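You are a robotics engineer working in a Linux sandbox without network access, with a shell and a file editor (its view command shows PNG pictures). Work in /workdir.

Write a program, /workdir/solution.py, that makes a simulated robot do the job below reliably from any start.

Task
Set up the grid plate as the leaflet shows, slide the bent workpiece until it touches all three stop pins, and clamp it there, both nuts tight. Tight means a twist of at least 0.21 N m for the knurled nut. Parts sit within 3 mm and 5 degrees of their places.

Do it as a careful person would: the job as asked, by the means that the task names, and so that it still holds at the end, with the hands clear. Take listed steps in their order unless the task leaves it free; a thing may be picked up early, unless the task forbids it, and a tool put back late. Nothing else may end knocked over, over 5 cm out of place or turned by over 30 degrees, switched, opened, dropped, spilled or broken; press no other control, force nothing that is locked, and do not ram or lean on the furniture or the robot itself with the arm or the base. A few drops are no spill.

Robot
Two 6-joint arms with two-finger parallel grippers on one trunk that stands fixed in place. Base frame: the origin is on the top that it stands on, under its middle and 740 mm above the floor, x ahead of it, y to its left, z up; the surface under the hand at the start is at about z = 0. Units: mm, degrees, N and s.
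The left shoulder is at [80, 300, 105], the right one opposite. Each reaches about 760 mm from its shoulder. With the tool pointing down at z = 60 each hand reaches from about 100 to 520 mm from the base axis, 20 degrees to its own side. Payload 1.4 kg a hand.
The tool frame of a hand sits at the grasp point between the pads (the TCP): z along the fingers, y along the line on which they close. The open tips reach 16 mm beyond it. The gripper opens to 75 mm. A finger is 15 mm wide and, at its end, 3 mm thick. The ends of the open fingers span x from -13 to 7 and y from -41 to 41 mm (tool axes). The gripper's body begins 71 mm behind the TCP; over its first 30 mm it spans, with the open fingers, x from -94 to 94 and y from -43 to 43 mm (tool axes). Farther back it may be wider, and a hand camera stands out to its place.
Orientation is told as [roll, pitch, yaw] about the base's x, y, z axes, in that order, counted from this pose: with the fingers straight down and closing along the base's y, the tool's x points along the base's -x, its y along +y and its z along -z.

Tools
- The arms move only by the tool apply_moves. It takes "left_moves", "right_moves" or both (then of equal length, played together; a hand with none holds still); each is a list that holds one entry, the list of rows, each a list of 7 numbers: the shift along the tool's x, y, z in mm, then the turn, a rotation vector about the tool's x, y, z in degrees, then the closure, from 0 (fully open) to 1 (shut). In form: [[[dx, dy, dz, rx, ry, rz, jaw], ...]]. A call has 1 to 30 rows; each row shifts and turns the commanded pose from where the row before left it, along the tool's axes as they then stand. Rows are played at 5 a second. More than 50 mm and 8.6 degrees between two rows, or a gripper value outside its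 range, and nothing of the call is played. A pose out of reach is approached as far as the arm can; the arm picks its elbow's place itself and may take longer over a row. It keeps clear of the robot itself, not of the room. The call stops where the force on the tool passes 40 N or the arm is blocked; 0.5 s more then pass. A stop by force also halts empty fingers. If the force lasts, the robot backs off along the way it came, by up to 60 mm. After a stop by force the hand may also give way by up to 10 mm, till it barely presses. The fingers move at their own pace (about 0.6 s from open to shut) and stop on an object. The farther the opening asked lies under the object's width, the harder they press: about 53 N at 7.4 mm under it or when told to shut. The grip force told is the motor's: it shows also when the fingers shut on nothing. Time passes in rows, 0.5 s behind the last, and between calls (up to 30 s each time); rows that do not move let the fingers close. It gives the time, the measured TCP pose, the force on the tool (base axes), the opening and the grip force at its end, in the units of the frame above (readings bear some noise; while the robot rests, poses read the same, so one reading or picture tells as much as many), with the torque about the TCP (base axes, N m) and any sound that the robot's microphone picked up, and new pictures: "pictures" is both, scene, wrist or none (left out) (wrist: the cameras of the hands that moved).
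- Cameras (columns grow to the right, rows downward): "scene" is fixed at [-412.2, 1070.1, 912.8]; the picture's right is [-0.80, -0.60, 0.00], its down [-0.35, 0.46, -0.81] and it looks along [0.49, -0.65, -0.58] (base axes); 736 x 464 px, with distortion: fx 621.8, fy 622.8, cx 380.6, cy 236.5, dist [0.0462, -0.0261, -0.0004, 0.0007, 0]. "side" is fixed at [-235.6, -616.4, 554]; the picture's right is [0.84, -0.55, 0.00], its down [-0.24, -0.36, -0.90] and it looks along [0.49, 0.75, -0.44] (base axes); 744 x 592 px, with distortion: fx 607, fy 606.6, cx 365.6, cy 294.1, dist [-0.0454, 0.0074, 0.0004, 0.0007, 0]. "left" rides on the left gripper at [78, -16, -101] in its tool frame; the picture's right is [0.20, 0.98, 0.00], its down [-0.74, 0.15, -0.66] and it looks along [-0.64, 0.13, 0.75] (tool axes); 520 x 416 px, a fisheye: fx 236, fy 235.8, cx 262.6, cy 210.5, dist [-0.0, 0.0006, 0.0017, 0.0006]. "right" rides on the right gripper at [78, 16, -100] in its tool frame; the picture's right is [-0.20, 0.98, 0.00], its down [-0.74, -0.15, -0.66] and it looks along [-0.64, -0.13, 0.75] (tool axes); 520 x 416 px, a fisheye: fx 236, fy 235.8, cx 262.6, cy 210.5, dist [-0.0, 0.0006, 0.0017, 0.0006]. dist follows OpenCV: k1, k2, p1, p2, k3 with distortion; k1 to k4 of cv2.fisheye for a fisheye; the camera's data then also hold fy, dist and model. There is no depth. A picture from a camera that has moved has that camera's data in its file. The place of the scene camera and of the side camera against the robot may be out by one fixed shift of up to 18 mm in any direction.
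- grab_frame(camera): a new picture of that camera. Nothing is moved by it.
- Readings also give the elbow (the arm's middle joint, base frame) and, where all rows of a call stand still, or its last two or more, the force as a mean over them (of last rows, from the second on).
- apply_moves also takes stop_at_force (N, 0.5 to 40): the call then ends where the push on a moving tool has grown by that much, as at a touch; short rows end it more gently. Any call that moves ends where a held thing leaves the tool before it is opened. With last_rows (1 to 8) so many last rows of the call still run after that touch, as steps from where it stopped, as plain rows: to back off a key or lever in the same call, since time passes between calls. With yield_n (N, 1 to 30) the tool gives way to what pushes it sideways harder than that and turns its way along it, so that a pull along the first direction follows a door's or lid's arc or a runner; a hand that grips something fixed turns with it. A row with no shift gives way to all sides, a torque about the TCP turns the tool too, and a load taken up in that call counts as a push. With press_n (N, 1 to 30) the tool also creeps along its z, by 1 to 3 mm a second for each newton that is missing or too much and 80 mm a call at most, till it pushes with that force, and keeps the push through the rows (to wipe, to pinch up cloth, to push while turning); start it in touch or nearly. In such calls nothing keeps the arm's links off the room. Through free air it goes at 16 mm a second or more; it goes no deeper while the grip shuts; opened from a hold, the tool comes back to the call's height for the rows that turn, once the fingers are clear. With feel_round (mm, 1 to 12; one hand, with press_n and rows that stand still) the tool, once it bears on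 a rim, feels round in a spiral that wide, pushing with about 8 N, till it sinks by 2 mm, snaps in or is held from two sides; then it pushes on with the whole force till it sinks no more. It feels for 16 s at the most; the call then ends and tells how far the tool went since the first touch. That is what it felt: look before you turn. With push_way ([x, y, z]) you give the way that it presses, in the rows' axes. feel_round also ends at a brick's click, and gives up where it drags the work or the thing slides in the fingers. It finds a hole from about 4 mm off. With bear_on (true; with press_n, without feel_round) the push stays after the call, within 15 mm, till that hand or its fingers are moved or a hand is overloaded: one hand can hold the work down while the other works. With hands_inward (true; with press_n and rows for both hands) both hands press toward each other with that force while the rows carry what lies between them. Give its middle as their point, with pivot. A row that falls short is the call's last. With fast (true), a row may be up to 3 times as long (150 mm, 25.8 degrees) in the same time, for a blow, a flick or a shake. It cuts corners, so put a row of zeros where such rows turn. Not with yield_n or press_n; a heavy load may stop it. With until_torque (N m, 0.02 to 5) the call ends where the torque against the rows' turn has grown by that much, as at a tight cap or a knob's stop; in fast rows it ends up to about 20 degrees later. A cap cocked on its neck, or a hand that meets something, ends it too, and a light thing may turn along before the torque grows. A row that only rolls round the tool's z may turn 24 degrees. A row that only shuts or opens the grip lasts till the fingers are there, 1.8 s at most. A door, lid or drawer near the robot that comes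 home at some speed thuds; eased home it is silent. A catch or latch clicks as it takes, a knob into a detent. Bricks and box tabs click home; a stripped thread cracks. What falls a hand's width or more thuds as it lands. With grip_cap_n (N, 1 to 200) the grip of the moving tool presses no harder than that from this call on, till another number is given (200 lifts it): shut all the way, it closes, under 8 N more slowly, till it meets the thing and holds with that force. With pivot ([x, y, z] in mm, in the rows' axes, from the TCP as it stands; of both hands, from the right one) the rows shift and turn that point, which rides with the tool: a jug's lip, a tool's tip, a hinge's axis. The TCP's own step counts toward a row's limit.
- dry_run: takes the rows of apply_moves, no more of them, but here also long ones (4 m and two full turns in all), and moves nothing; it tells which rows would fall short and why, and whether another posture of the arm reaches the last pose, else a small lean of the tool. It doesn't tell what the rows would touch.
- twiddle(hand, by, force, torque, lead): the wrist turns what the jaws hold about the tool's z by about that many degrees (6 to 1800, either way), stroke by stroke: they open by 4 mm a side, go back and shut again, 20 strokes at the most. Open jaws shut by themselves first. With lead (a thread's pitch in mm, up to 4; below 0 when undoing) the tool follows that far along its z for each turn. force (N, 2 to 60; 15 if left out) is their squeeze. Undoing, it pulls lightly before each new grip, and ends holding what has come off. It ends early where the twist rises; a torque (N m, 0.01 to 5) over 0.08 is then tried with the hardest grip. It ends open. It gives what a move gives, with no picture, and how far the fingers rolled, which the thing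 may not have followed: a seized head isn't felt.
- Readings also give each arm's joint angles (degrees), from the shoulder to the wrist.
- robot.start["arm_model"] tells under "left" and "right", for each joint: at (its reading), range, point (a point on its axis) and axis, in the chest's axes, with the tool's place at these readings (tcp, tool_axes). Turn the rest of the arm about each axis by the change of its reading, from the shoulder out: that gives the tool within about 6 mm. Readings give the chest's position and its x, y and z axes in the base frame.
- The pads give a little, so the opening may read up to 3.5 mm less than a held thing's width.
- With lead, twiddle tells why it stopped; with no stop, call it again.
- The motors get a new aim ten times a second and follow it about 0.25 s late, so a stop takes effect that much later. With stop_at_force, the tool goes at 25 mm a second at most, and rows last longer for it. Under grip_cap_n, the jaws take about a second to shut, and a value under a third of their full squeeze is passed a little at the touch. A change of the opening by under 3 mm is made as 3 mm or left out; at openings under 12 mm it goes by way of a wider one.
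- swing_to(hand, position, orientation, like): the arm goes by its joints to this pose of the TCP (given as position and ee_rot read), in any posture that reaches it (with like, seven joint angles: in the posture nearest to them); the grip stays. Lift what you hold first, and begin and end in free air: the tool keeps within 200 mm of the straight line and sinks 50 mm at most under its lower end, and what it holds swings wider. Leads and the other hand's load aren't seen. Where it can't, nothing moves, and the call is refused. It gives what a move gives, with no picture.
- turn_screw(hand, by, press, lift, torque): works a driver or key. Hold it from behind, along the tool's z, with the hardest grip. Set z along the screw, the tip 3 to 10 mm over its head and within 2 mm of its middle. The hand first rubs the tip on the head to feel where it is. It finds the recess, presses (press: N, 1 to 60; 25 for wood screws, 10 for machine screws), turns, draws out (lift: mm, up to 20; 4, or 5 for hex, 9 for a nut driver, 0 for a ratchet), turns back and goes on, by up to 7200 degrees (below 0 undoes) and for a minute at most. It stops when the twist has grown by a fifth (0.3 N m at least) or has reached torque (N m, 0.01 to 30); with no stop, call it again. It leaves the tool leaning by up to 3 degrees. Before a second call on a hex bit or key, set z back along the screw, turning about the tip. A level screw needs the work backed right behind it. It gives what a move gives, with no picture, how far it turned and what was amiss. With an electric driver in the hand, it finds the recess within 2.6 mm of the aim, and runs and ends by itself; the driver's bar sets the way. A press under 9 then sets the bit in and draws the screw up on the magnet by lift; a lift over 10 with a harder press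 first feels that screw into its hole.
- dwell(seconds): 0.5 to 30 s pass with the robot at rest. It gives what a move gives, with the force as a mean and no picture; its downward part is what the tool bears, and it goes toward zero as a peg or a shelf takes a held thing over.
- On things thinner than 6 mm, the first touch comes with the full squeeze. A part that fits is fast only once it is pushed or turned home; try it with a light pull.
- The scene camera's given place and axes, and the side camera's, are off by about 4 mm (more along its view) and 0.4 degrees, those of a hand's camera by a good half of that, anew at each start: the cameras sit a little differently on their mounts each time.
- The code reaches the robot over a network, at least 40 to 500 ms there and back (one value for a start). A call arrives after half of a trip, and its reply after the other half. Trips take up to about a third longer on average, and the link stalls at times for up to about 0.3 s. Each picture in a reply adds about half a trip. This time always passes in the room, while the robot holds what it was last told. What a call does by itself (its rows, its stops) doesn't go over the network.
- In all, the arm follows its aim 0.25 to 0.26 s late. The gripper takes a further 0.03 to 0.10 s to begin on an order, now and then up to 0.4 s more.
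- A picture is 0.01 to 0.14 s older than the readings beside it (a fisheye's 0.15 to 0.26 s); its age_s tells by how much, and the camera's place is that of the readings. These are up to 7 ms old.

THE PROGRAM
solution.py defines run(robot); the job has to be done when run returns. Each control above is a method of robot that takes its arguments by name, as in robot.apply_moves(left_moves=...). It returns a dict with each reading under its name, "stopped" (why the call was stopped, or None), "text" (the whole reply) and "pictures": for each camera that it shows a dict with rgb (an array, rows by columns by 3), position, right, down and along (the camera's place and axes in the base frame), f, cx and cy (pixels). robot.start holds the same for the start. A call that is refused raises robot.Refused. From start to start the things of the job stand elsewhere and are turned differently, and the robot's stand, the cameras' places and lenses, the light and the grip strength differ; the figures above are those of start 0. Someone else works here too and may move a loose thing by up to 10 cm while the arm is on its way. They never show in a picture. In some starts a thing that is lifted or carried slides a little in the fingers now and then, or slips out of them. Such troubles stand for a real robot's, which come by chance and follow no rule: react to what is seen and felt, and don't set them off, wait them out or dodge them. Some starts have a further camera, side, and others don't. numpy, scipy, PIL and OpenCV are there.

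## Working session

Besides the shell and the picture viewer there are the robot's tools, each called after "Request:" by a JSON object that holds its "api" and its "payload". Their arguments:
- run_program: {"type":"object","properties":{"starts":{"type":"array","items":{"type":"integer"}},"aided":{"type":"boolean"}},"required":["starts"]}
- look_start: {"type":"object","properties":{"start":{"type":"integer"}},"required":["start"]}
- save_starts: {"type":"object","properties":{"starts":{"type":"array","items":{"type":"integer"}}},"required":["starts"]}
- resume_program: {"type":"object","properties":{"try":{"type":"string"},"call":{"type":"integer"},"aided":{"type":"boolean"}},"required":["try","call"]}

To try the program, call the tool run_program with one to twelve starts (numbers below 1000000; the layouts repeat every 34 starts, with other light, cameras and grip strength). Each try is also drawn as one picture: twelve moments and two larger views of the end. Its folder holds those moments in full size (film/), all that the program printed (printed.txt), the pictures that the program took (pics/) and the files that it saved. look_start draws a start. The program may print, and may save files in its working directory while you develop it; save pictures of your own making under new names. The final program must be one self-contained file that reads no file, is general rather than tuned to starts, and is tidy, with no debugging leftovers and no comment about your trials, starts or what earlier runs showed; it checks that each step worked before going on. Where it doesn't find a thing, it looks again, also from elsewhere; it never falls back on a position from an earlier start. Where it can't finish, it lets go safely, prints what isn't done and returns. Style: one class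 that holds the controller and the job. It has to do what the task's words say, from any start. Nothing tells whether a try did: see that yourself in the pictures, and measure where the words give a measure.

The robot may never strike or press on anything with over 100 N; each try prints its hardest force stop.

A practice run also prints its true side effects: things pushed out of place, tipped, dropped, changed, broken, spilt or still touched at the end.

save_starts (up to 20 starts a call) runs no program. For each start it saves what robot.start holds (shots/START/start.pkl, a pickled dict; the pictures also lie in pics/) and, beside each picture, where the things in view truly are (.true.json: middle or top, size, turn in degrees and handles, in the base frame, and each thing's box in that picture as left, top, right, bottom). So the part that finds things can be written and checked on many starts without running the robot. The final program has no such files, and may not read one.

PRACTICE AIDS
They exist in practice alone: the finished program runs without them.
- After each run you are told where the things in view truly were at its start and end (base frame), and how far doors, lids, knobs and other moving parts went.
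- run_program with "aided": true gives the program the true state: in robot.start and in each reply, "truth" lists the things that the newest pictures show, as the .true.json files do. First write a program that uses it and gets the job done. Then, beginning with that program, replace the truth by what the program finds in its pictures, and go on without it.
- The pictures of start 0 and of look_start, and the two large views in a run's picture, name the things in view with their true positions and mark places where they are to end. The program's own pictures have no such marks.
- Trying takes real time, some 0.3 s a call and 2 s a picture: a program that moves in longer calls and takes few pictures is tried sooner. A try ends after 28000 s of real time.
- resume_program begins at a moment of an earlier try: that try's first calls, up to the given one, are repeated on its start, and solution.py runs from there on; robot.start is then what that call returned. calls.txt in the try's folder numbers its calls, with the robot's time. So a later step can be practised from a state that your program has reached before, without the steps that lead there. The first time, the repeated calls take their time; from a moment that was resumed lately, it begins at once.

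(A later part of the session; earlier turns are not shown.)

```bash
cd /workdir && N=12 ./st.sh 046 | sed 's/\[[0-9]*s [a-z]* [A-G][0-9]\] //g' | grep -v '^$'; cat src/b_tparts.py src/b_umap.py src/b_vjob.py
```

```text
--- runs/046_start341
360s #156 SEAT FAILED pad 10 lean 58 (-0.4,-0.0>-4.3) (-3.2,1.0>-3.6) (-1.1,-1.7>-2.5) (2.3,1.3>-1.4) (-3.7,-0 
360s #156 PUT FAILED E3 grip [19.1 -0.2 25. ] 
470s #255 PINCH pin left cost 4.0 w 14 
575s #305 SEAT FAILED pin 10 lean 15 (-0.2,0.3>-1.4) (-0.7,0.7>-1.6) (-1.0,-1.8>-1.2) (0.9,0.9>-1.6) (-4.4,-1. 
575s #305 PUT FAILED A1 grip [-4.8 8.1 46.6] 
634s #346 SEAT FAILED pin 10 lean 15 (-0.2,0.6>-1.4) (-1.8,0.8>-1.7) (0.7,-1.8>-1.5) (2.0,1.6>-1.5) (-4.4,-0.1 
634s #346 PUT FAILED G1 grip [-4.8 8.1 46.6] 
690s #384 SEAT FAILED pin 10 lean 15 (0.2,-0.3>-1.3) (-1.3,1.2>-1.3) (-0.7,-1.6>-1.1) (2.5,1.7>-1.3) (-4.9,-0. 
690s #384 PUT FAILED A3 grip [-4.8 8.1 46.6] 
694s #386 PUT FAILED G3 grip [-6.5 1.3 47.9] 
708s #390 ASIDE [158.6 314.3 94.7] 
--- runs/046_start344
181s #62 PUT FAILED None grip [-10.6 -0.5 27.1] 
390s #211 left hand out of reach, approached as far as the arm can: row 4 (row 4: joint 4 at its end (1 is at  
397s #211 GO FAILED left [22.6 -7.3 37.4 -7.5 -2.4 6.9] [-0. 19.4 21. -5.1 -15.8 -28.8] 
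416s #299 PINCH pin left cost 6.3 w 14 
493s #347 SEAT FAILED pin 10 lean 31 (0.2,0.3>-1.4) (-1.2,0.8>-1.3) (0.2,-1.3>-1.0) (2.5,1.5>-1.3) (-4.9,-0.2> 
493s #347 PUT FAILED A1 grip [-10.1 8.1 33.5] 
543s #390 SEAT FAILED pin 10 lean 31 (-0.0,0.4>-1.4) (-1.6,1.4>-0.9) (-0.1,-1.9>-1.1) (2.2,1.5>-1.4) (-3.9,0.0 
543s #390 PUT FAILED A3 grip [-10.1 8.1 33.5] 
593s #433 SEAT FAILED pin 10 lean 31 (0.6,-0.4>-0.7) (-1.3,0.6>-0.8) (0.8,-1.6>-0.8) (2.4,1.4>-0.9) (-4.1,-0.5 
593s #433 PUT FAILED A5 grip [-10.1 8.1 33.5] 
643s #475 SEAT FAILED pin 10 lean 31 (-0.4,-0.2>-0.6) (0.4,1.2>-0.3) (1.2,-2.9>-0.2) (2.0,2.3>-0.2) (-4.4,-0.1 
--- runs/046_start350
291s #138 left hand out of reach, approached as far as the arm can: row 1 (row 1: the arm would meet the robot 
421s #252 PINCH pin left cost 4.8 w 14 
448s #260 left hand out of reach, approached as far as the arm can: row 4 (row 4: joint 4 at its end (1 is at  
450s #260 GO FAILED left [-34.3 6.3 25.9 -11.4 15.1 -6.6] [-12.6 0. 24.5 -1.2 -5.9 42.7] 
450s #261 left hand out of reach, approached as far as the arm can: row 1 (row 1: joint 4 at its end (1 is at  
451s #261 glide out of reach [-0. -0.5 -29.2] F [-2.2 1.4 -2.5] w 14.8 
451s #262 PUT FAILED A1 grip [-11.8 -9.1 45.2] 
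509s #306 SEAT FAILED pin 10 lean 25 (0.1,-0.2>-0.6) (-1.1,2.1>-0.7) (0.5,-1.3>-0.8) (2.3,1.5>0.6) (-3.6,-0.9> 
509s #306 PUT FAILED A3 grip [-11.8 -9.1 45.2] 
568s #350 SEAT FAILED pin 10 lean 25 (-0.0,-0.1>0.5) (-0.9,0.5>-0.0) (-0.5,-1.3>0.2) (2.1,1.7>0.4) (-3.7,0.0>0 
568s #350 PUT FAILED A5 grip [-11.8 -9.1 45.2] 
--- runs/046_start358
396s #182 SEAT FAILED pad 10 lean 53 (-0.0,-0.4>-2.5) (-1.3,1.3>-2.6) (0.1,-3.0>-2.5) (-0.1,1.8>-2.4) (-4.6,-0 
396s #182 PUT FAILED D2 grip [20.6 -0.3 26.2] 
600s #300 gaps 57 [0.15, -0.8, -0.91] 
816s #428 right hand out of reach, approached as far as the arm can: row 4 (row 4: joint 4 at its end (1 is at 
818s #428 GO FAILED right [69.8 -2.8 39.1 -13.5 -39.1 -87.4] [12.3 -1.9 21.1 -4.1 -11.3 -90.5] 
861s #451 gaps 86 [0.21, -0.75, -1.02] 
1232s #578 gaps 93 [-0.01, -0.67, -0.85] 
1241s #580 END cpu 117 rss 494 views 94 
--- runs/046_start360
493s #250 PUT FAILED D3 grip [7.3 44.1 24.5] 
551s #279 gaps 55 [-0.83, -0.96, -1.05] 
919s #479 gaps 84 [-1.22, -0.58, -0.26] 
1330s #613 gaps 91 [-1.0, -0.4, -0.01] 
1335s #614 END cpu 121 rss 509 views 92 
--- runs/046_start372
423s #210 gaps 50 [-1.02, -0.74, -0.73] 
468s #237 INSPECT FAILED sleeve 0.52 [113.5 -364. 8.5] t0 y0 
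719s #398 gaps 80 [-1.09, -0.81, -0.83] 
1118s #537 gaps 87 [-0.93, -0.65, -0.66] 
1122s #538 END cpu 113 rss 489 views 88 

def lathe(*profile, sides=24):
    """The corners of a turned piece from its (radius, height) pairs."""
    circle = turn(Z, np.arange(sides) * 360 / sides)[:, :, 0]
    return np.vstack([circle * radius + height * Z for radius, height in profile])


def ramp(value, low, high):
    return np.clip((value - low) / (high - low), 0, 1)


def tint(view, colour):
    """How well each pixel of a picture shows a colour, from 0 to 1."""
    if colour not in view.tints:
        red, blue = view.hue[..., 0], view.hue[..., 1]
        plain = ramp(np.hypot(red - MAT_HUE[0], blue - MAT_HUE[1]), 0.12, 0.24) * ramp(np.hypot(red, blue), 0.34, 0.24)
        shade = cv2.GaussianBlur(view.light, (0, 0), 0.7) - view.mat_light
        dark = ramp(shade, -0.55, -0.9) * ramp(np.hypot(red, blue) + 0.3 * np.minimum(shade + 1, 0), 0.5, 0.35)
        view.tints[colour] = {
            "blue": lambda: ramp(blue - red, 0.4, 0.7) * ramp(blue, 0.05, 0.25),
            "brass": lambda: ramp(blue, -0.32, -0.55) * ramp(red + 0.2 * blue, 0.35, 0.2),
            "orange": lambda: ramp(red + 0.2 * blue, 0.25, 0.5),
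            "black": lambda: np.maximum(plain * ramp(shade, 0.5, 0.2), dark),
            "steel": lambda: plain,
            "white": lambda: plain * ramp(shade, 0.3, 0.7),
            "mat": lambda: cv2.erode((view.mat & (shade > -1.3)).view(np.uint8), np.ones((2, 2))),
            "any": lambda: ramp(np.hypot(red - MAT_HUE[0], blue - MAT_HUE[1]), 0.12, 0.24),
        }[colour]().astype(np.float32)
    return view.tints[colour]


def grasp_table(closing, headings, anchors, depths, contact):
    """Tool poses in a part's frame that close on its contact points, and their costs."""
    rotations = (turn(closing, np.arange(-180, 180, 7.5))[:, None] @ turn(Z, headings) @ DOWN).reshape(-1, 3, 3)
    tools = np.concatenate([pose(rotations, anchor - rotations @ [1 - depth / 4, 0, 16 - depth])
                            for anchor in np.array(anchors, float) for depth in depths])
    x, _, z = np.moveaxis(place(np.linalg.inv(tools), np.array(contact, float)), -1, 0)
    front, back, _ = finger_slice(16 - z)
    held = (z < 15) & (z > -14) & (x < front - 1) & (x > back + 1)
    length = np.sqrt(12 * sum(np.ma.array(v, mask=~held).var(1).filled(0) for v in (x, z)))
    bite = np.max(np.where(held, 16 - z, 0), 1)
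    good = length > 5
    return tools[good], 8 / length[good] + 8 / bite[good]


def part_kind(name, pieces, bores, width, grasps, stances, closing=None):
    """A kind of part: its convex pieces with their colours, its bores (x, y, top, radius), how it is gripped,
    and how it can lie on the bench (turn, cost of leaving it so). Turned parts have no closing way of their own."""
    corners, solids, balls = np.vstack([points for _, points in pieces]), [], []
    for _, points in pieces:
        low, high = points.min(0), points.max(0)
        half, radius = (high - low) / 2, 0.0
        if closing is None:
            half, radius = half * Z, half[0]
        solids.append(solid(pose(position=(low + high) / 2), half, radius))
        rim = [np.linspace(a, b, int((b - a) / 18) + 2) for a, b in zip(low, high)]
        balls += [(x, y, z, 1) for x in rim[0] for y in rim[1] for z in rim[2]]
    stances = [(pose(rotation, -(corners @ rotation.T)[:, 2].min() * Z), cost) for rotation, cost in stances]
    return Record(name=name, pieces=pieces, bores=bores, width=width, grasps=grasps[0], grasp_costs=grasps[1],
                  stances=stances, closing=closing, corners=corners, solids=solids, balls=np.array(balls),
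                  hand=hand_balls(width + JAW_ROOM, width), colour=pieces[0][0], size=np.linalg.norm(np.ptp(corners, axis=0)),
                  anchor=grasps[0][:, :3, 3].mean(0), middle=(pieces[0][1].min(0) + pieces[0][1].max(0)) / 2,
                  spins=pose(turn(Z, np.arange(0, 360, 15 if closing is None else 360))))


def round_grasps(low, high, heights):
    return grasp_table(Y, [0], np.outer(heights, Z), (4, 6, 9, 12), np.outer(np.arange(low, high + 0.1), Z))


UPRIGHT, FLIPPED, LYING = turn(Y, [0, 180, 90])
PEG = lathe((3.8, 0), (4.8, 1), (4.8, PEG_LENGTH))
STRAP_SIDE = ((-12.8, 0), (-12.8, 9.85), (24, 9.85), (45.4, 4.1), (45.4, 0))
PAD = part_kind("pad", [("blue", lathe((12.8, 14), (12.8, 28.1), (11.9, 29))), ("any", PEG)], [], 26,
                round_grasps(14, 28, (19, 21.5, 24)), [(UPRIGHT, 4), (FLIPPED, 0), (LYING, 1)])
PIN = part_kind("pin", [("brass", lathe((7.85, 14), (7.85, 54.4), (6.3, 56))), ("brass", PEG)], [], 16,
                round_grasps(14, 54, (20, 29, 38, 47)), [(UPRIGHT, 12), (LYING, 3)])
SLEEVE = part_kind("sleeve", [("black", lathe((8.7, 0), (9.45, 0.7), (9.45, 16.3), (8.7, 17)))], [(0, 0, 17, 4.8)], 18.7,
                   round_grasps(1, 16, (7, 10)), [(UPRIGHT, 0), (LYING, 6)])
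NUT = part_kind("nut", [("black", lathe((14.7, 5), (14.7, 17))), ("black", lathe((8, 0), (8, 5)))], [(0, 0, 17, 4.2)], 29.5,
                round_grasps(5, 17, (11,)), [(UPRIGHT, 0), (FLIPPED, 0), (LYING, 3)])
STRAP = part_kind("strap", [("orange", np.array([[x, y, z] for x in (-10.75, 10.75) for y, z in STRAP_SIDE]))], [(0, 0, 9.85, 4.65)], 22,
                  grasp_table(X, [90, -90], [(0, 3, 5)], (2, 3, 4.5, 7),
                              [(0, y, z) for y in range(-12, 23, 2) for z in range(1, 10, 2)]),
                  [(UPRIGHT, 0), (FLIPPED, 0), (turn(X, 90), 6)], X)
WORKPIECE = part_kind("workpiece", [("steel", box((-70, -45, 0), (70, 45, 2))), ("steel", box((-70, 43, 0), (70, 45, 34)))],
                      [(-50, 12, 2, 4.5), (50, 12, 2, 4.5)], 2,
                      grasp_table(Y, [0, 180], [(0, 44, 22)], (6, 11), [(x, 44, z) for x in range(-24, 25, 3) for z in range(4, 35, 3)]),
                      [(UPRIGHT, 0)], Y)


PINCHES = (turn(Z, np.arange(0, 360, 10))[:, None, None] @ turn(X, np.arange(-24, 25, 12))[:, None]
           @ turn(Y, np.arange(-62, 41, 6)) @ DOWN).reshape(-1, 3, 3)
KINDS = (WORKPIECE, PAD, PIN, STRAP, NUT, SLEEVE)


def new_part(kind, at, score):
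    """A part: its pose, how well it was recognised, its failed grasps, its pose in a hand, that hand's pose
    as it took it, and its entry in the fixture."""
    return Record(kind=kind, at=at, score=score, tries=0, grip=None, source=None, home=None)


def alike(kind):
    return [other for other in KINDS if other.colour == kind.colour]


def twist(kind, a, b):
    """The angle between two poses of a part, as far as it can be told."""
    if kind.closing is not None:
        return np.linalg.norm(as_change(np.linalg.inv(a) @ b)[3:])
    along = a[:3, 2] @ b[:3, 2]
    return np.degrees(np.arccos(np.clip(abs(along) if kind is SLEEVE else along, -1, 1)))


def distinct(guesses, angle, count):
    """The first few guesses that differ in kind or by more than an angle."""
    out = []
    for guess in guesses:
        if len(out) == count or guess.score < 0.05:
            break
        if all(guess.kind is not other.kind or twist(guess.kind, guess.at, other.at) > angle for other in out):
            out.append(guess)
    return out


def leans(part):
    return max(part.at[2, :3] @ stance[2, :3] for stance, _ in part.kind.stances) < 0.99 and (
        part.kind.closing is not None or 0.14 < abs(part.at[2, 2]) < 0.99)


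def resting_spread(part, spread, height=2):
    """How far a part that rests on something may be from its pose: shifts and turns."""
    even = part.kind.closing is None and abs(part.at[2, 2]) > 0.9
    return [spread, spread, height, 0.7, 0.7, 1 if even else 2 * spread]


def grounded(view, part, at):
    """A pose of a part, moved along the line of sight till it is as low as the part stands."""
    sight = place(at, part.kind.middle) - view.camera[:3, 3]
    rise = place(part.at, part.kind.corners)[:, 2].min() - place(at, part.kind.corners)[:, 2].min()
    return shifted(at, sight * rise / sight[2])


def way_up(view, nut, at):
    """A standing nut's true pose. Its outline is the same either way up, but a collar on top lifts its dark bore."""
    def brightness(at):
        upright = at[2, 2] > 0
        return sample(view.light, project(view, place(at, lathe((2.2, 17 * upright))))).mean() - 0.2 * upright

    return min((at, grounded(view, nut, at @ pose(FLIPPED, 22 * Z))), key=brightness)


def part_pieces(part):
    return [place(part.at, corners) for _, corners in part.kind.pieces]


def middle(part):
    return place(part.at, part.kind.middle)


def part_solids(part):
    return [solid(part.at @ shape.at, shape.half, shape.radius) for shape in part.kind.solids]


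def load_balls(part):
    return np.c_[place(part.grip, part.kind.balls[:, :3]), part.kind.balls[:, 3]]


def hover(tools):
    """Where the open fingers come from on their way to a grasp."""
    return shifted(tools, HOVER * unit(Z - tools[..., :3, 2]))


def passages(stop, tools):
    """The poses that the tool passes on its ways to a stop and from it."""
    return np.array([hover(tools), (tools + hover(tools)) / 2, tools, shifted(tools, stop.rise * Z)])


def likeness(tools, earlier, stop):
    """For each earlier tool pose near a stop, the distances of some tool poses from it and their alignment, up to 3."""
    for tool in earlier:
        if np.linalg.norm((tool - stop.at)[:3, 3]) < 130:
            yield np.linalg.norm((tools - tool)[:, :3, 3], axis=1), np.einsum("nij,ij->n", tools[:, :3, :3], tool[:3, :3])


def pinches(part, share):
    """Tool poses that have a spot along a part between their tips, how wide the part is there, and how deep they bite."""
    kind, corners = part.kind, place(part.at, part.kind.corners)
    spans, slopes = np.ptp(kind.corners, axis=0), np.abs(PINCHES[:, 2, 1])
    tools = pose(PINCHES, place(part.at, kind.middle + share * spans * (spans == spans.max()))) @ pose(position=(-1, 0, -13))
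    few = corners[::1 + len(corners) // 24]
    inside = np.unique(np.linspace(few[:, None], few, 12).reshape(-1, 3).round(), axis=0)[::1 + len(few) // 6]
    widths = np.zeros(len(tools))
    for _ in range(2):
        lowest = (tools[:, 2] @ HAND_EXTREMES).min(1) - slopes * (widths / 2 + 12)
        tools = shifted(tools, np.outer(np.maximum(1.5 - lowest, 0), Z))
        x, y, z = np.moveaxis(place(np.linalg.inv(tools), inside), -1, 0)
        front, back, _ = finger_slice(16 - z)
        between = np.ma.array(y, mask=(z > 19) | (x > front + 3) | (x < back - 4))
        low, high = between.min(1).filled(0), between.max(1).filled(0)
        tools, widths = shifted(tools, PINCHES[:, :, 1] * (low + high)[:, None] / 2), high - low
    return tools, widths, corners[:, 2].max() - tools[:, 2] @ [1, 0, 16, 1] - slopes * widths / 2


def squared(kind, grip):
    """A part's pose in the hand once the shut fingers have squared and centred it."""
    way, anchor = grip[1, :3], place(np.linalg.inv(grip), 6 * Z)
    if kind.closing is None:
        want, anchor = unit(way * [1, 1, 0]), anchor * Z
    else:
        want, anchor = kind.closing * np.sign(way @ kind.closing), anchor + (kind.anchor - anchor) * kind.closing
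    rotation = grip[:3, :3] @ Rotation.from_rotvec(np.cross(want, way)).as_matrix()
    return pose(rotation, place(grip, anchor) * [1, 0, 1] - rotation @ anchor)


def outline(view, kind, at):
    """Points on a thing's outline and on the rims of its bores, their normals in the picture, and the colour inside."""
    rings, out = [], []
    for colour, corners in kind.pieces:
        corners = place(at, corners)
        ring = corners[cv2.convexHull(project(view, corners).astype(np.float32), returnPoints=False)[:, 0]]
        rings.append((colour, ring))
    facing = at[:3, 2] @ unit(view.camera[:3, 3] - at[:3, 3])
    for x, y, top, radius in kind.bores if abs(facing) > 0.35 else ():
        rings.append((None, place(at, lathe((radius, top * (facing > 0))) + [x, y, 0])))
    traced = []
    for colour, ring in rings:
        ring = np.vstack([ring, ring[:1]])
        length = np.r_[0, np.cumsum(np.linalg.norm(np.diff(project(view, ring), axis=0), axis=1) + 1e-6)]
        stops = np.linspace(0, length[-1], int(np.clip(length[-1] / 2, 12, 110)), endpoint=False)
        points, ahead = (resample(ring, length, (stops + extra) % length[-1]) for extra in (0, 0.3))
        pixels = project(view, points)
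        normals = unit(project(view, ahead) - pixels)[:, ::-1] * [1, -1]
        traced.append((colour, points, pixels, normals * np.sign(((pixels - pixels.mean(0)) * normals).sum())))
    for colour, points, pixels, normals in traced:
        keep = np.all([sample(view.free.view(np.uint8), pixels + normals * d) > 0 for d in (-1.5, 2.5)], 0)
        for _, _, around, _ in traced[not colour:len(kind.pieces)]:
            if around is not pixels:
                polygon = around.astype(np.float32)
                keep &= np.array([cv2.pointPolygonTest(polygon, p, True) < -0.3 for p in (pixels + normals).tolist()])
        if keep.any():
            out.append((colour, points[keep], pixels[keep], normals[keep]))
    return out


def find_edges(view, colour, pixels, normals, reach):
    """How far along each normal the nearest fitting edge lies, and how sure that is."""
    along = np.arange(-reach - 2, reach + 2.1, 0.5)
    line = pixels[:, None] + normals[:, None] * along[:, None]
    side = normals[:, None, ::-1] * [0.8, -0.8]
    colours = np.sqrt(sum(sample(view.rgb.astype(np.float32), line + k * side) for k in (-1, 0, 1)) / 3)
    steps = np.array([values[:, 6:-2] - values[:, 2:-6] for values in (colours, colours ** 3.6)])
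    if colour == "brass":
        own = unit((colours ** 3.6 * sample(tint(view, colour), line)[..., None] ** 4).sum((0, 1)))
        steps[1] -= (steps[1] @ own)[..., None] * own
    strength, sharp = np.sqrt(steps.mean(-1) ** 2 + 9 * steps.var(-1))
    score = strength / (strength + 1.0)
    if colour:
        match = sample(tint(view, colour), line)
        inside, outside = match[:, :-8], match[:, 8:]
        score = score * (0.15 + inside) * (1.2 - outside * (colour != "steel" or reach > 2.5))
    best = np.clip((score * (1 - 0.35 * (along[4:-4] / reach) ** 2)).argmax(1), 1, score.shape[1] - 2)
    sure = np.minimum(score[np.arange(len(best)), best] / 0.4, 1)
    for values in (strength, sharp, sharp, sharp):
        around = np.take_along_axis(values, best[:, None] + [-1, 0, 1], 1)
        best = np.clip(best + around.argmax(1) - 1, 1, score.shape[1] - 2)
    around = np.take_along_axis(sharp, best[:, None] + [-1, 0, 1], 1)
    return along[best + 4] + 0.5 * peak_offset(*around.T), sure * (around.argmax(1) == 1)


REACHES = (22, 14, 9, 6, 4, 3, 2, 2)


def fit_outline(views, kind, at, frame, spread, reaches):
    """Moves a thing, by shifts and turns in a frame's axes that are likely within a spread, till its outline fits."""
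    x, spread, local = np.zeros(7), np.r_[spread, 0.35], np.linalg.inv(frame) @ at
    quality, error = 0.0, spread
    for reach in reaches:
        now, rows, misses, weights = frame @ nudge(x), [], [], []
        for view in views:
            for colour, points, pixels, normals in outline(view, kind, now @ local):
                offset, sure = find_edges(view, colour, pixels, normals, reach)
                moves = np.concatenate([np.broadcast_to(frame[:3, :3].T[:, None], (3, len(points), 3)),
                                        np.radians(np.cross(frame[:3, :3].T[:, None], points - now[:3, 3]))])
                slopes = ((project(view, points + 0.1 * moves) - pixels) * normals).sum(-1).T / 0.1
                rows.append(np.c_[slopes, np.full(len(points), 1.0 if colour else -1.0)])
                misses.append(offset - rows[-1][:, 6] * x[6])
                weights.append(sure)
        if not rows:
            break
        rows, misses, weights, step = np.vstack(rows), np.concatenate(misses), np.concatenate(weights), np.zeros(7)
        for scale in (reach, reach / 2, max(reach / 4, 0.5), max(reach / 4, 0.5)):
            trust = weights / (1 + ((misses - rows @ step) / scale) ** 2) / 0.8 ** 2
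            normal = rows.T @ (rows * trust[:, None]) + np.diag(spread ** -2.0)
            step = np.linalg.solve(normal, rows.T @ (trust * misses) - x / spread ** 2)
        x = x + step
        quality = np.sum(np.sqrt(weights) * (np.abs(misses - rows @ step) < 1.0)) / max(len(misses), 20)
        error = np.sqrt(np.diag(np.linalg.inv(normal)))
    return Record(at=frame @ nudge(x) @ local, quality=quality, change=x, error=error)



def cheapest_chain(table, stop_costs, grasp_costs, holder):
    """The cost and the (stop, arm, grasp) steps of the best way to stop 0, from stop 1 or from an arm's last grasp.
    The table holds the cost of each stop for each arm and grasp."""
    to_go, rounds = np.where(np.arange(len(table)), np.inf, 0.0), []
    for _ in range(4):
        leaving = table + to_go[:, None, None]
        taking = (table + leaving.min(0) + grasp_costs).reshape(len(table), -1)
        rounds.append((leaving, taking))
        to_go = np.r_[0, (taking.min(1) + stop_costs)[1:]]
    if holder is None:
        total, hold = taking[1].min(), divmod(taking[1].argmin(), table.shape[2])
        steps = [(1, *hold)]
    else:
        steps, hold = [], (holder, table.shape[2] - 1)
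        total = leaving[:, hold[0], hold[1]].min()
    if not np.isfinite(total):
        return total, []
    for k in range(3, -1, -1):
        stop = rounds[k][0][:, hold[0], hold[1]].argmin()
        steps.append((stop, *hold))
        if stop == 0:
            return total, steps
        hold = divmod(rounds[k - 1][1][stop].argmin(), table.shape[2])
        steps.append((stop, *hold))


CELL, MAP_LOW, MAP_HIGH = 4.0, np.array([-160.0, -900]), np.array([880.0, 900])
CELLS = np.stack(np.broadcast_arrays(np.arange(MAP_LOW[0], MAP_HIGH[0], CELL),
                                     np.arange(MAP_LOW[1], MAP_HIGH[1], CELL)[:, None], 0.0), -1)
LEVELS, SOME_MAT = (5, 24), 0.04
LEAFLET_HALF, LEAFLET_LEAN, RACK_HALF = 210.0, 32.0, np.array([84.0, 60, 23])
CLUTTER_HEIGHT, BIN_HEIGHT, BEHIND = 62.0, 130.0, -90.0


def disc(radius):
    return cv2.getStructuringElement(cv2.MORPH_ELLIPSE, (2 * round(radius / CELL) + 1,) * 2)


def cells_near(point, reach):
    low, high = (np.maximum((point[:2] + way - MAP_LOW) / CELL, 0).astype(int) for way in (-reach, reach))
    return CELLS[low[1]:high[1], low[0]:high[0]]


def grown(mask, radius):
    return cv2.dilate(mask.view(np.uint8), disc(radius)) > 0


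def opened(mask, radius):
    return grown(~grown(~mask, radius), radius)


def islands(mask):
    """The connected patches of a map, each with its middle and its length."""
    count, labels = cv2.connectedComponents(mask.view(np.uint8))
    for island in (labels == k for k in range(1, count)):
        yield island, CELLS[island].mean(0), max(cv2.minAreaRect(CELLS[island][:, :2].astype(np.float32))[1])


def footprint(shapes, margin):
    """The cells of the bench map that lie within a margin of some solids."""
    mask = np.zeros(CELLS.shape[:2], bool)
    for shape in shapes:
        near = np.abs(CELLS[..., :2] - shape.at[:2, 3]).max(-1) < np.linalg.norm(shape.half) + shape.radius + margin
        mask[near] |= np.minimum(gap(shape, CELLS[near] + Z), gap(shape, CELLS[near] + 20 * Z)) < margin
    return mask


def on_map(layer, points):
    cell = np.clip((points[..., :2] - MAP_LOW) / CELL, 0, np.array(layer.shape[::-1]) - 1)
    return map_coordinates(layer, [cell[..., 1], cell[..., 0]], order=1)


def overhead(views, cells, colours):
    """For each colour, how much the pictures show it at each cell. Near pictures count most."""
    total, weight = np.zeros((len(colours), *cells.shape[:2]), np.float32), 1e-3
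    for view in views:
        pixels, sight = project(view, cells), cells - view.camera[:3, 3]
        distance = np.linalg.norm(sight, axis=-1)
        seen = (sample(view.free.view(np.uint8), pixels) > 0) * (sight[..., 2] < -0.33 * distance) * (300 / distance) ** 2
        total += seen * np.array([sample(tint(view, colour), pixels) for colour in colours])
        weight = weight + seen
    return dict(zip(colours, total / weight))


def best_fit(terms, spots, headings):
    """The level pose, of those at spots with headings, at which patterns of points meet the highest values on maps."""
    poses = pose(turn(Z, headings), spots[:, None]).reshape(-1, 4, 4)
    scores = sum(on_map(layer.astype(np.float32), place(poses, points)).mean(1) for layer, points in terms) / len(terms)
    return poses[scores.argmax()], scores.max()


def dots(xs, ys):
    return np.array([[x, y, 0.0] for x in xs for y in ys])


def find_leaflet(clear, white):
    """The leaflet on its stand: a white face that leans back from a straight foot with free bench before and beside it."""
    soft = cv2.GaussianBlur(clear.astype(np.float32), (0, 0), 6)
    behind = cv2.blur(white * ~clear, (25, 25)) > 0.1
    edge = ~clear & grown(clear, 4) & behind & (np.abs(soft - 0.5) < 0.15)
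    if not edge.any():
        return []
    back = heading(-np.stack(np.gradient(soft)[::-1], -1)[edge])
    along = np.linspace(-200, 200, 21)
    terms = [(clear, dots((-3, -7), along)), (~clear, dots((2, 6), along)), (white, dots((20, 60, 100), along[::2])),
             (clear, dots((10, 25), (-222, -216, 216, 222)))]
    foot, score = best_fit(terms, CELLS[edge], back[:, None] + np.arange(-4, 5))
    face = solid(foot @ pose(turn(Y, LEAFLET_LEAN)) @ pose(position=(56, 0, 160)), (60, LEAFLET_HALF + 6, 165))
    return [face] if score > 0.7 else []


def find_rack(black):
    """The low black block beside the plate, from a map at the height of its top."""
    heart = ~grown(black < 0.4, 44) & (cv2.blur(black, (70, 70)) < 0.6)
    if not heart.any():
        return []
    rim = np.array([[x, y, 0] for x in np.linspace(-1, 1, 9) for y in np.linspace(-1, 1, 7) if max(abs(x), abs(y)) == 1])
    terms = [(layer, rim * (RACK_HALF + side * step)) for layer, side in ((black, -1), (1 - black, 1)) for step in (2, 8)]
    at, score = best_fit(terms, CELLS[heart][:3000], np.arange(0, 180, 3)[None])
    return [solid(at, RACK_HALF)] if score > 0.68 else []


def patch(mask, height):
    """Cells of the bench map that things of at most some height stand on."""
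    outside, inside = (cv2.distanceTransform(m.view(np.uint8), cv2.DIST_L2, 5) for m in (~mask, mask))
    return Record(distances=CELL * np.minimum(outside - inside - 1, 500), height=height)


def silhouettes(view, kind, at, centre, step, half):
    """A part's silhouette on a level grid round a centre: that of its own colour, and that of its other pieces."""
    masks, eye = np.zeros((2, 2 * half + 1, 2 * half + 1), np.float32), view.camera[:3, 3]
    pieces = [(colour, place(at, corners) - eye) for colour, corners in kind.pieces]
    for colour, ways in sorted(pieces, key=lambda piece: -np.linalg.norm(piece[1].mean(0))):
        ring = cv2.convexHull((8 * ((cast(view, ways, centre[2]) - centre)[:, :2] / step + half)).astype(np.int32))
        for mask, own in zip(masks, (True, False)):
            cv2.fillConvexPoly(mask, ring, float((colour == kind.colour) == own), cv2.LINE_4, 3)
    return masks


def match(views, kind, centre, trials, slack=8):
    """Shifts each trial pose over the bench to where its silhouette covers the part's colour best. Gives scores up to 1."""
    step, half = max(kind.size / 36, 1.0), 28
    span = step * np.arange(-half - slack, half + slack + 1)
    grid = centre + np.stack(np.broadcast_arrays(span, span[:, None], 0.0), -1)
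    gain, shown = 0, 0.15
    for view in views:
        pixels = project(view, grid)
        seen = sample(view.free.astype(np.float32), pixels)
        layers = np.array([seen * sample(tint(view, colour), pixels) for colour in (kind.colour, "any")] + [seen])
        windows = np.lib.stride_tricks.sliding_window_view(layers, (3, 2 * half + 1, 2 * half + 1))[0]
        own, rest = np.stack([silhouettes(view, kind, at, centre, step, half) for at in trials], 1)
        ring, area = maximum_filter(own, (1, 9, 9)) - own, (own + rest).sum((1, 2)) + 1
        patterns = np.stack([2 * own - ring, 1.5 * rest, -own - 0.5 * rest], 1).reshape(len(trials), -1) / area[:, None]
        fit = (patterns @ windows.reshape(-1, patterns.shape[1]).T).reshape(len(trials), *windows.shape[:2])
        gain = gain + (fit + maximum_filter(fit, (1, 3, 3))) / 2
        shown = shown + (seen[slack:-slack, slack:-slack] * (own + rest)).sum((1, 2)) / area
    rows, columns = np.unravel_index(gain.reshape(len(trials), -1).argmax(1), gain.shape[1:])
    shifts = step * np.c_[columns - slack, rows - slack, 0 * rows]
    return gain.max((1, 2)) / np.maximum(shown, 0.8), shifted(np.array(trials), shifts)


# The leaflet: each part, the hole that it goes to, and its place from there in the plate's frame.
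FIXTURE = [Record(kind=kind, hole=hole, at=pose(position=GRID[hole] + offset)) for kind, holes, offset in (
    (PAD, ("C3", "E3", "D2"), (0, 0, -PEG_LENGTH)), (PIN, ("B3", "C4", "E4"), (0, 0, -PEG_LENGTH)),
    (WORKPIECE, ("D3",), (-2, -13, 15)), (SLEEVE, STUDS, (0, 0, 0)), (STRAP, STUDS, (0, 0, 17)),
    (NUT, STUDS, (0, 0, 27))) for hole in holes]
OFF_THE_PINS, TOUCH, DECK_TOP = np.array([8.0, -9, 0]), 0.5, PLATE_TOP + 17
THREAD_PITCH, THREAD_LENGTH, NUT_OPENING = 1.25, 7.5, NUT.width + 12
# The last joint is a spring: trailing its aim by TIGHT_LAG it twists with about 0.6 N m, by LEAST_LAG with 0.4 N m.
TIGHT_LAG, LEAST_LAG = 4.6, 3.2
```

Request:
{"api": "run_program", "payload": {"starts": [364,398,347,342,351,365]}}

```text
start 364: the program ran to its end; ended at 1240 s after 614 calls; force stops 0; side effects: none; picture: runs/047_start364/film.png
truly, at the start (base frame, mm): rest pad middle [273.0, 246.0, 15.0], turned 114.0 degrees; rest pad middle [453.0, -68.0, 15.0], turned -14.0 degrees; rest pad middle [417.0, 54.0, 15.0], turned -102.0 degrees; stop pin middle [217.0, 247.0, 28.0], turned 47.0 degrees; stop pin middle [167.0, 7.0, 28.0], turned -176.0 degrees; stop pin middle [503.0, 55.0, 28.0], turned 107.0 degrees; bent steel workpiece middle [455.0, -468.0, 17.0], turned -72.0 degrees; spacer sleeve middle [80.0, -492.0, 9.0], turned 108.0 degrees; clamp strap middle [295.0, -618.0, 5.0], turned 57.0 degrees; spacer sleeve middle [147.0, -98.0, 9.0], turned 128.0 degrees; clamp strap middle [111.0, -378.0, 5.0], turned -5.0 degrees; knurled nut middle [275.0, -540.0, 9.0], turned 135.0 degrees; knurled nut middle [147.0, -239.0, 9.0], turned -155.0 degrees; leaflet middle [646.0, -238.0, 133.0], turned -90.0 degrees; rubber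 mallet middle [680.0, 220.0, 29.0], turned -82.0 degrees
truly, at the end (base frame, mm): rest pad middle [310.0, -260.0, 23.0], turned 54.0 degrees; rest pad middle [270.0, -220.0, 23.0], turned -29.0 degrees; rest pad middle [310.0, -180.0, 23.0], turned -116.0 degrees; stop pin middle [350.0, -260.0, 36.0], turned -32.0 degrees; stop pin middle [351.0, -180.0, 36.0], turned 139.0 degrees; stop pin middle [310.0, -139.0, 36.0], turned 78.0 degrees; bent steel workpiece middle [298.0, -217.0, 54.0], turned -90.0 degrees; spacer sleeve middle [230.0, -180.0, 31.0], turned 178.0 degrees; clamp strap middle [247.0, -180.0, 44.0], turned -90.0 degrees; spacer sleeve middle [230.0, -260.0, 31.0], turned 76.0 degrees; clamp strap middle [247.0, -261.0, 44.0], turned -91.0 degrees; knurled nut middle [230.0, -260.0, 58.0], turned 152.0 degrees; knurled nut middle [230.0, -180.0, 58.0], turned -170.0 degrees
The workpiece is clamped against its three pins and both nuts are tight.

start 398: the program ran to its end; ended at 1239 s after 625 calls; force stops 0; side effects: none; picture: runs/047_start398/film.png
truly, at the start (base frame, mm): rest pad middle [273.0, 246.0, 15.0], turned 114.0 degrees; rest pad middle [453.0, -68.0, 15.0], turned -14.0 degrees; rest pad middle [417.0, 54.0, 15.0], turned -102.0 degrees; stop pin middle [217.0, 247.0, 28.0], turned 47.0 degrees; stop pin middle [167.0, 7.0, 28.0], turned -176.0 degrees; stop pin middle [503.0, 55.0, 28.0], turned 107.0 degrees; bent steel workpiece middle [455.0, -468.0, 17.0], turned -72.0 degrees; spacer sleeve middle [80.0, -492.0, 9.0], turned 108.0 degrees; clamp strap middle [295.0, -618.0, 5.0], turned 57.0 degrees; spacer sleeve middle [147.0, -98.0, 9.0], turned 128.0 degrees; clamp strap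 middle [111.0, -378.0, 5.0], turned -5.0 degrees; knurled nut middle [275.0, -540.0, 9.0], turned 135.0 degrees; knurled nut middle [147.0, -239.0, 9.0], turned -155.0 degrees; leaflet middle [646.0, -238.0, 133.0], turned -90.0 degrees; rubber mallet middle [680.0, 220.0, 29.0], turned -82.0 degrees
truly, at the end (base frame, mm): rest pad middle [310.0, -180.0, 23.0], turned 145.0 degrees; rest pad middle [270.0, -220.0, 23.0], turned -29.0 degrees; rest pad middle [310.0, -260.0, 23.0], turned -131.0 degrees; stop pin middle [351.0, -260.0, 36.0], turned 11.0 degrees; stop pin middle [351.0, -180.0, 36.0], turned 124.0 degrees; stop pin middle [310.0, -140.0, 36.0], turned 79.0 degrees; bent steel workpiece middle [298.0, -218.0, 54.0], turned -90.0 degrees; spacer sleeve middle [230.0, -261.0, 31.0], turned -163.0 degrees; clamp strap middle [247.0, -181.0, 44.0], turned -91.0 degrees; spacer sleeve middle [230.0, -179.0, 31.0], turned 69.0 degrees; clamp strap middle [247.0, -261.0, 44.0], turned -90.0 degrees; knurled nut middle [230.0, -260.0, 58.0], turned 151.0 degrees; knurled nut middle [230.0, -180.0, 58.0], turned 172.0 degrees
The workpiece is clamped against its three pins and both nuts are tight.

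start 347: the program ran to its end; ended at 1247 s after 563 calls; force stops 0; side effects: none; picture: runs/047_start347/film.png
truly, at the start (base frame, mm): rest pad middle [413.0, 243.0, 15.0], turned 163.0 degrees; rest pad middle [58.0, -68.0, 15.0], turned 149.0 degrees; rest pad middle [348.0, 420.0, 15.0], turned 0.0 degrees; stop pin middle [161.0, 112.0, 28.0], turned -40.0 degrees; stop pin middle [431.0, -71.0, 28.0], turned 74.0 degrees; stop pin middle [429.0, 86.0, 28.0], turned 124.0 degrees; bent steel workpiece middle [264.0, -356.0, 17.0], turned 135.0 degrees; spacer sleeve middle [134.0, 58.0, 9.0], turned 165.0 degrees; clamp strap middle [456.0, -389.0, 5.0], turned -12.0 degrees; spacer sleeve middle [145.0, -492.0, 9.0], turned 159.0 degrees; clamp strap middle [-20.0, -212.0, 5.0], turned 59.0 degrees; knurled nut middle [118.0, -149.0, 9.0], turned -124.0 degrees; knurled nut middle [57.0, -458.0, 9.0], turned 180.0 degrees; leaflet middle [590.0, -119.0, 133.0], turned -91.0 degrees; rubber mallet middle [630.0, 370.0, 29.0], turned -82.0 degrees; parts bin middle [590.0, -570.0, 63.0], turned -87.0 degrees
truly, at the end (base frame, mm): rest pad middle [220.0, -70.0, 23.0], turned -18.0 degrees; rest pad middle [260.0, -110.0, 23.0], turned 179.0 degrees; rest pad middle [260.0, -30.0, 23.0], turned -76.0 degrees; stop pin middle [301.0, -110.0, 36.0], turned -85.0 degrees; stop pin middle [260.0, 11.0, 36.0], turned 103.0 degrees; stop pin middle [301.0, -30.0, 36.0], turned 123.0 degrees; bent steel workpiece middle [248.0, -67.0, 54.0], turned -90.0 degrees; spacer sleeve middle [180.0, -30.0, 31.0], turned 15.0 degrees; clamp strap middle [196.0, -109.0, 44.0], turned -90.0 degrees; spacer sleeve middle [180.0,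 -110.0, 31.0], turned -143.0 degrees; clamp strap middle [196.0, -30.0, 44.0], turned -91.0 degrees; knurled nut middle [180.0, -30.0, 58.0], turned -154.0 degrees; knurled nut middle [180.0, -110.0, 58.0], turned -164.0 degrees; parts bin middle [590.0, -570.0, 63.0], turned -87.0 degrees
The workpiece is clamped against its three pins and both nuts are tight.

start 342: the program ran to its end; ended at 1218 s after 512 calls; force stops 0; side effects: none; picture: runs/047_start342/film.png
truly, at the start (base frame, mm): rest pad middle [91.0, 30.0, 15.0], turned 2.0 degrees; rest pad middle [279.0, 14.0, 15.0], turned -154.0 degrees; rest pad middle [267.0, 255.0, 15.0], turned -79.0 degrees; stop pin middle [205.0, -184.0, 28.0], turned -173.0 degrees; stop pin middle [474.0, -18.0, 28.0], turned 93.0 degrees; stop pin middle [157.0, -109.0, 28.0], turned 118.0 degrees; bent steel workpiece middle [736.0, -181.0, 17.0], turned 62.0 degrees; spacer sleeve middle [259.0, -308.0, 9.0], turned -112.0 degrees; clamp strap middle [670.0, -333.0, 5.0], turned -66.0 degrees; spacer sleeve middle [422.0, -559.0, 9.0], turned -65.0 degrees; clamp strap middle [553.0, -431.0, 5.0], turned -30.0 degrees; knurled nut middle [302.0, -343.0, 9.0], turned -72.0 degrees; knurled nut middle [672.0, -470.0, 9.0], turned 40.0 degrees; rubber mallet middle [325.0, 424.0, 29.0], turned -37.0 degrees; leaflet middle [597.0, 107.0, 133.0], turned -39.0 degrees
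truly, at the end (base frame, mm): rest pad middle [346.0, -177.0, 23.0], turned -27.0 degrees; rest pad middle [346.0, -120.0, 23.0], turned -78.0 degrees; rest pad middle [403.0, -177.0, 23.0], turned -139.0 degrees; stop pin middle [375.0, -91.0, 36.0], turned -127.0 degrees; stop pin middle [318.0, -91.0, 36.0], turned 168.0 degrees; stop pin middle [432.0, -148.0, 36.0], turned 73.0 degrees; bent steel workpiece middle [364.0, -155.0, 54.0], turned -45.0 degrees; spacer sleeve middle [290.0, -177.0, 31.0], turned -53.0 degrees; clamp strap middle [358.0, -223.0, 44.0], turned -46.0 degrees; spacer sleeve middle [346.0, -234.0, 31.0], turned -19.0 degrees; clamp strap middle [301.0, -166.0, 44.0], turned -45.0 degrees; knurled nut middle [290.0, -177.0, 58.0], turned -43.0 degrees; knurled nut middle [346.0, -233.0, 58.0], turned 42.0 degrees; rubber mallet middle [325.0, 424.0, 29.0], turned -37.0 degrees
The workpiece is clamped against its three pins and both nuts are tight.

start 351: the program ran to its end; ended at 1328 s after 641 calls; force stops 0; side effects: none; picture: runs/047_start351/film.png
truly, at the start (base frame, mm): rest pad middle [41.0, 69.0, 15.0], turned -120.0 degrees; rest pad middle [508.0, -69.0, 15.0], turned -67.0 degrees; rest pad middle [378.0, 40.0, 15.0], turned 33.0 degrees; stop pin middle [158.0, 221.0, 28.0], turned 112.0 degrees; stop pin middle [346.0, 73.0, 28.0], turned 171.0 degrees; stop pin middle [183.0, -118.0, 28.0], turned 138.0 degrees; bent steel workpiece middle [349.0, -401.0, 17.0], turned -69.0 degrees; spacer sleeve middle [604.0, -226.0, 9.0], turned -160.0 degrees; clamp strap middle [664.0, -272.0, 5.0], turned 17.0 degrees; spacer sleeve middle [735.0, -387.0, 9.0], turned 124.0 degrees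; clamp strap middle [621.0, -344.0, 5.0], turned 105.0 degrees; knurled nut middle [596.0, -472.0, 9.0], turned 61.0 degrees; knurled nut middle [251.0, -280.0, 9.0], turned -162.0 degrees; rubber mallet middle [325.0, 424.0, 29.0], turned -37.0 degrees; leaflet middle [593.0, 81.0, 133.0], turned -55.0 degrees
truly, at the end (base frame, mm): rest pad middle [346.0, -177.0, 23.0], turned 165.0 degrees; rest pad middle [346.0, -120.0, 23.0], turned -23.0 degrees; rest pad middle [403.0, -177.0, 23.0], turned -12.0 degrees; stop pin middle [432.0, -148.0, 36.0], turned 66.0 degrees; stop pin middle [375.0, -91.0, 36.0], turned 154.0 degrees; stop pin middle [318.0, -91.0, 36.0], turned 96.0 degrees; bent steel workpiece middle [364.0, -155.0, 54.0], turned -45.0 degrees; spacer sleeve middle [289.0, -177.0, 31.0], turned -145.0 degrees; clamp strap middle [302.0, -166.0, 44.0], turned -45.0 degrees; spacer sleeve middle [346.0, -233.0, 31.0], turned 140.0 degrees; clamp strap middle [359.0, -222.0, 44.0], turned -45.0 degrees; knurled nut middle [346.0, -233.0, 58.0], turned 81.0 degrees; knurled nut middle [290.0, -177.0, 58.0], turned -147.0 degrees; rubber mallet middle [325.0, 424.0, 29.0], turned -37.0 degrees
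The workpiece is clamped against its three pins and both nuts are tight.

start 365: the program ran to its end; ended at 1066 s after 499 calls; force stops 0; side effects: none; picture: runs/047_start365/film.png
truly, at the start (base frame, mm): rest pad middle [137.0, -1.0, 15.0], turned -142.0 degrees; rest pad middle [133.0, 89.0, 15.0], turned 98.0 degrees; rest pad middle [458.0, -63.0, 15.0], turned 85.0 degrees; stop pin middle [306.0, -45.0, 16.0], turned 8.0 degrees; stop pin middle [347.0, 196.0, 28.0], turned -162.0 degrees; stop pin middle [503.0, -151.0, 28.0], turned -141.0 degrees; bent steel workpiece middle [413.0, -487.0, 17.0], turned 54.0 degrees; spacer sleeve middle [172.0, -663.0, 9.0], turned 111.0 degrees; clamp strap middle [372.0, -643.0, 5.0], turned -139.0 degrees; spacer sleeve middle [487.0, -324.0, 9.0], turned -83.0 degrees; clamp strap middle [303.0, -657.0, 5.0], turned 24.0 degrees; knurled nut middle [249.0, -412.0, 9.0], turned 30.0 degrees; knurled nut middle [173.0, -516.0, 9.0], turned 71.0 degrees; leaflet middle [643.0, -277.0, 133.0], turned -92.0 degrees; rubber mallet middle [680.0, 220.0, 29.0], turned -82.0 degrees
truly, at the end (base frame, mm): rest pad middle [310.0, -180.0, 23.0], turned 173.0 degrees; rest pad middle [270.0, -220.0, 23.0], turned 24.0 degrees; rest pad middle [310.0, -260.0, 23.0], turned 70.0 degrees; stop pin middle [351.0, -260.0, 36.0], turned -171.0 degrees; stop pin middle [351.0, -180.0, 36.0], turned 169.0 degrees; stop pin middle [310.0, -139.0, 36.0], turned -95.0 degrees; bent steel workpiece middle [298.0, -217.0, 54.0], turned -90.0 degrees; spacer sleeve middle [230.0, -260.0, 31.0], turned 171.0 degrees; clamp strap middle [246.0, -181.0, 44.0], turned -91.0 degrees; clamp strap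 middle [246.0, -261.0, 44.0], turned -90.0 degrees; knurled nut middle [230.0, -180.0, 58.0], turned 32.0 degrees; knurled nut middle [230.0, -260.0, 58.0], turned 108.0 degrees
The workpiece is clamped against its three pins and both nuts are tight.
```

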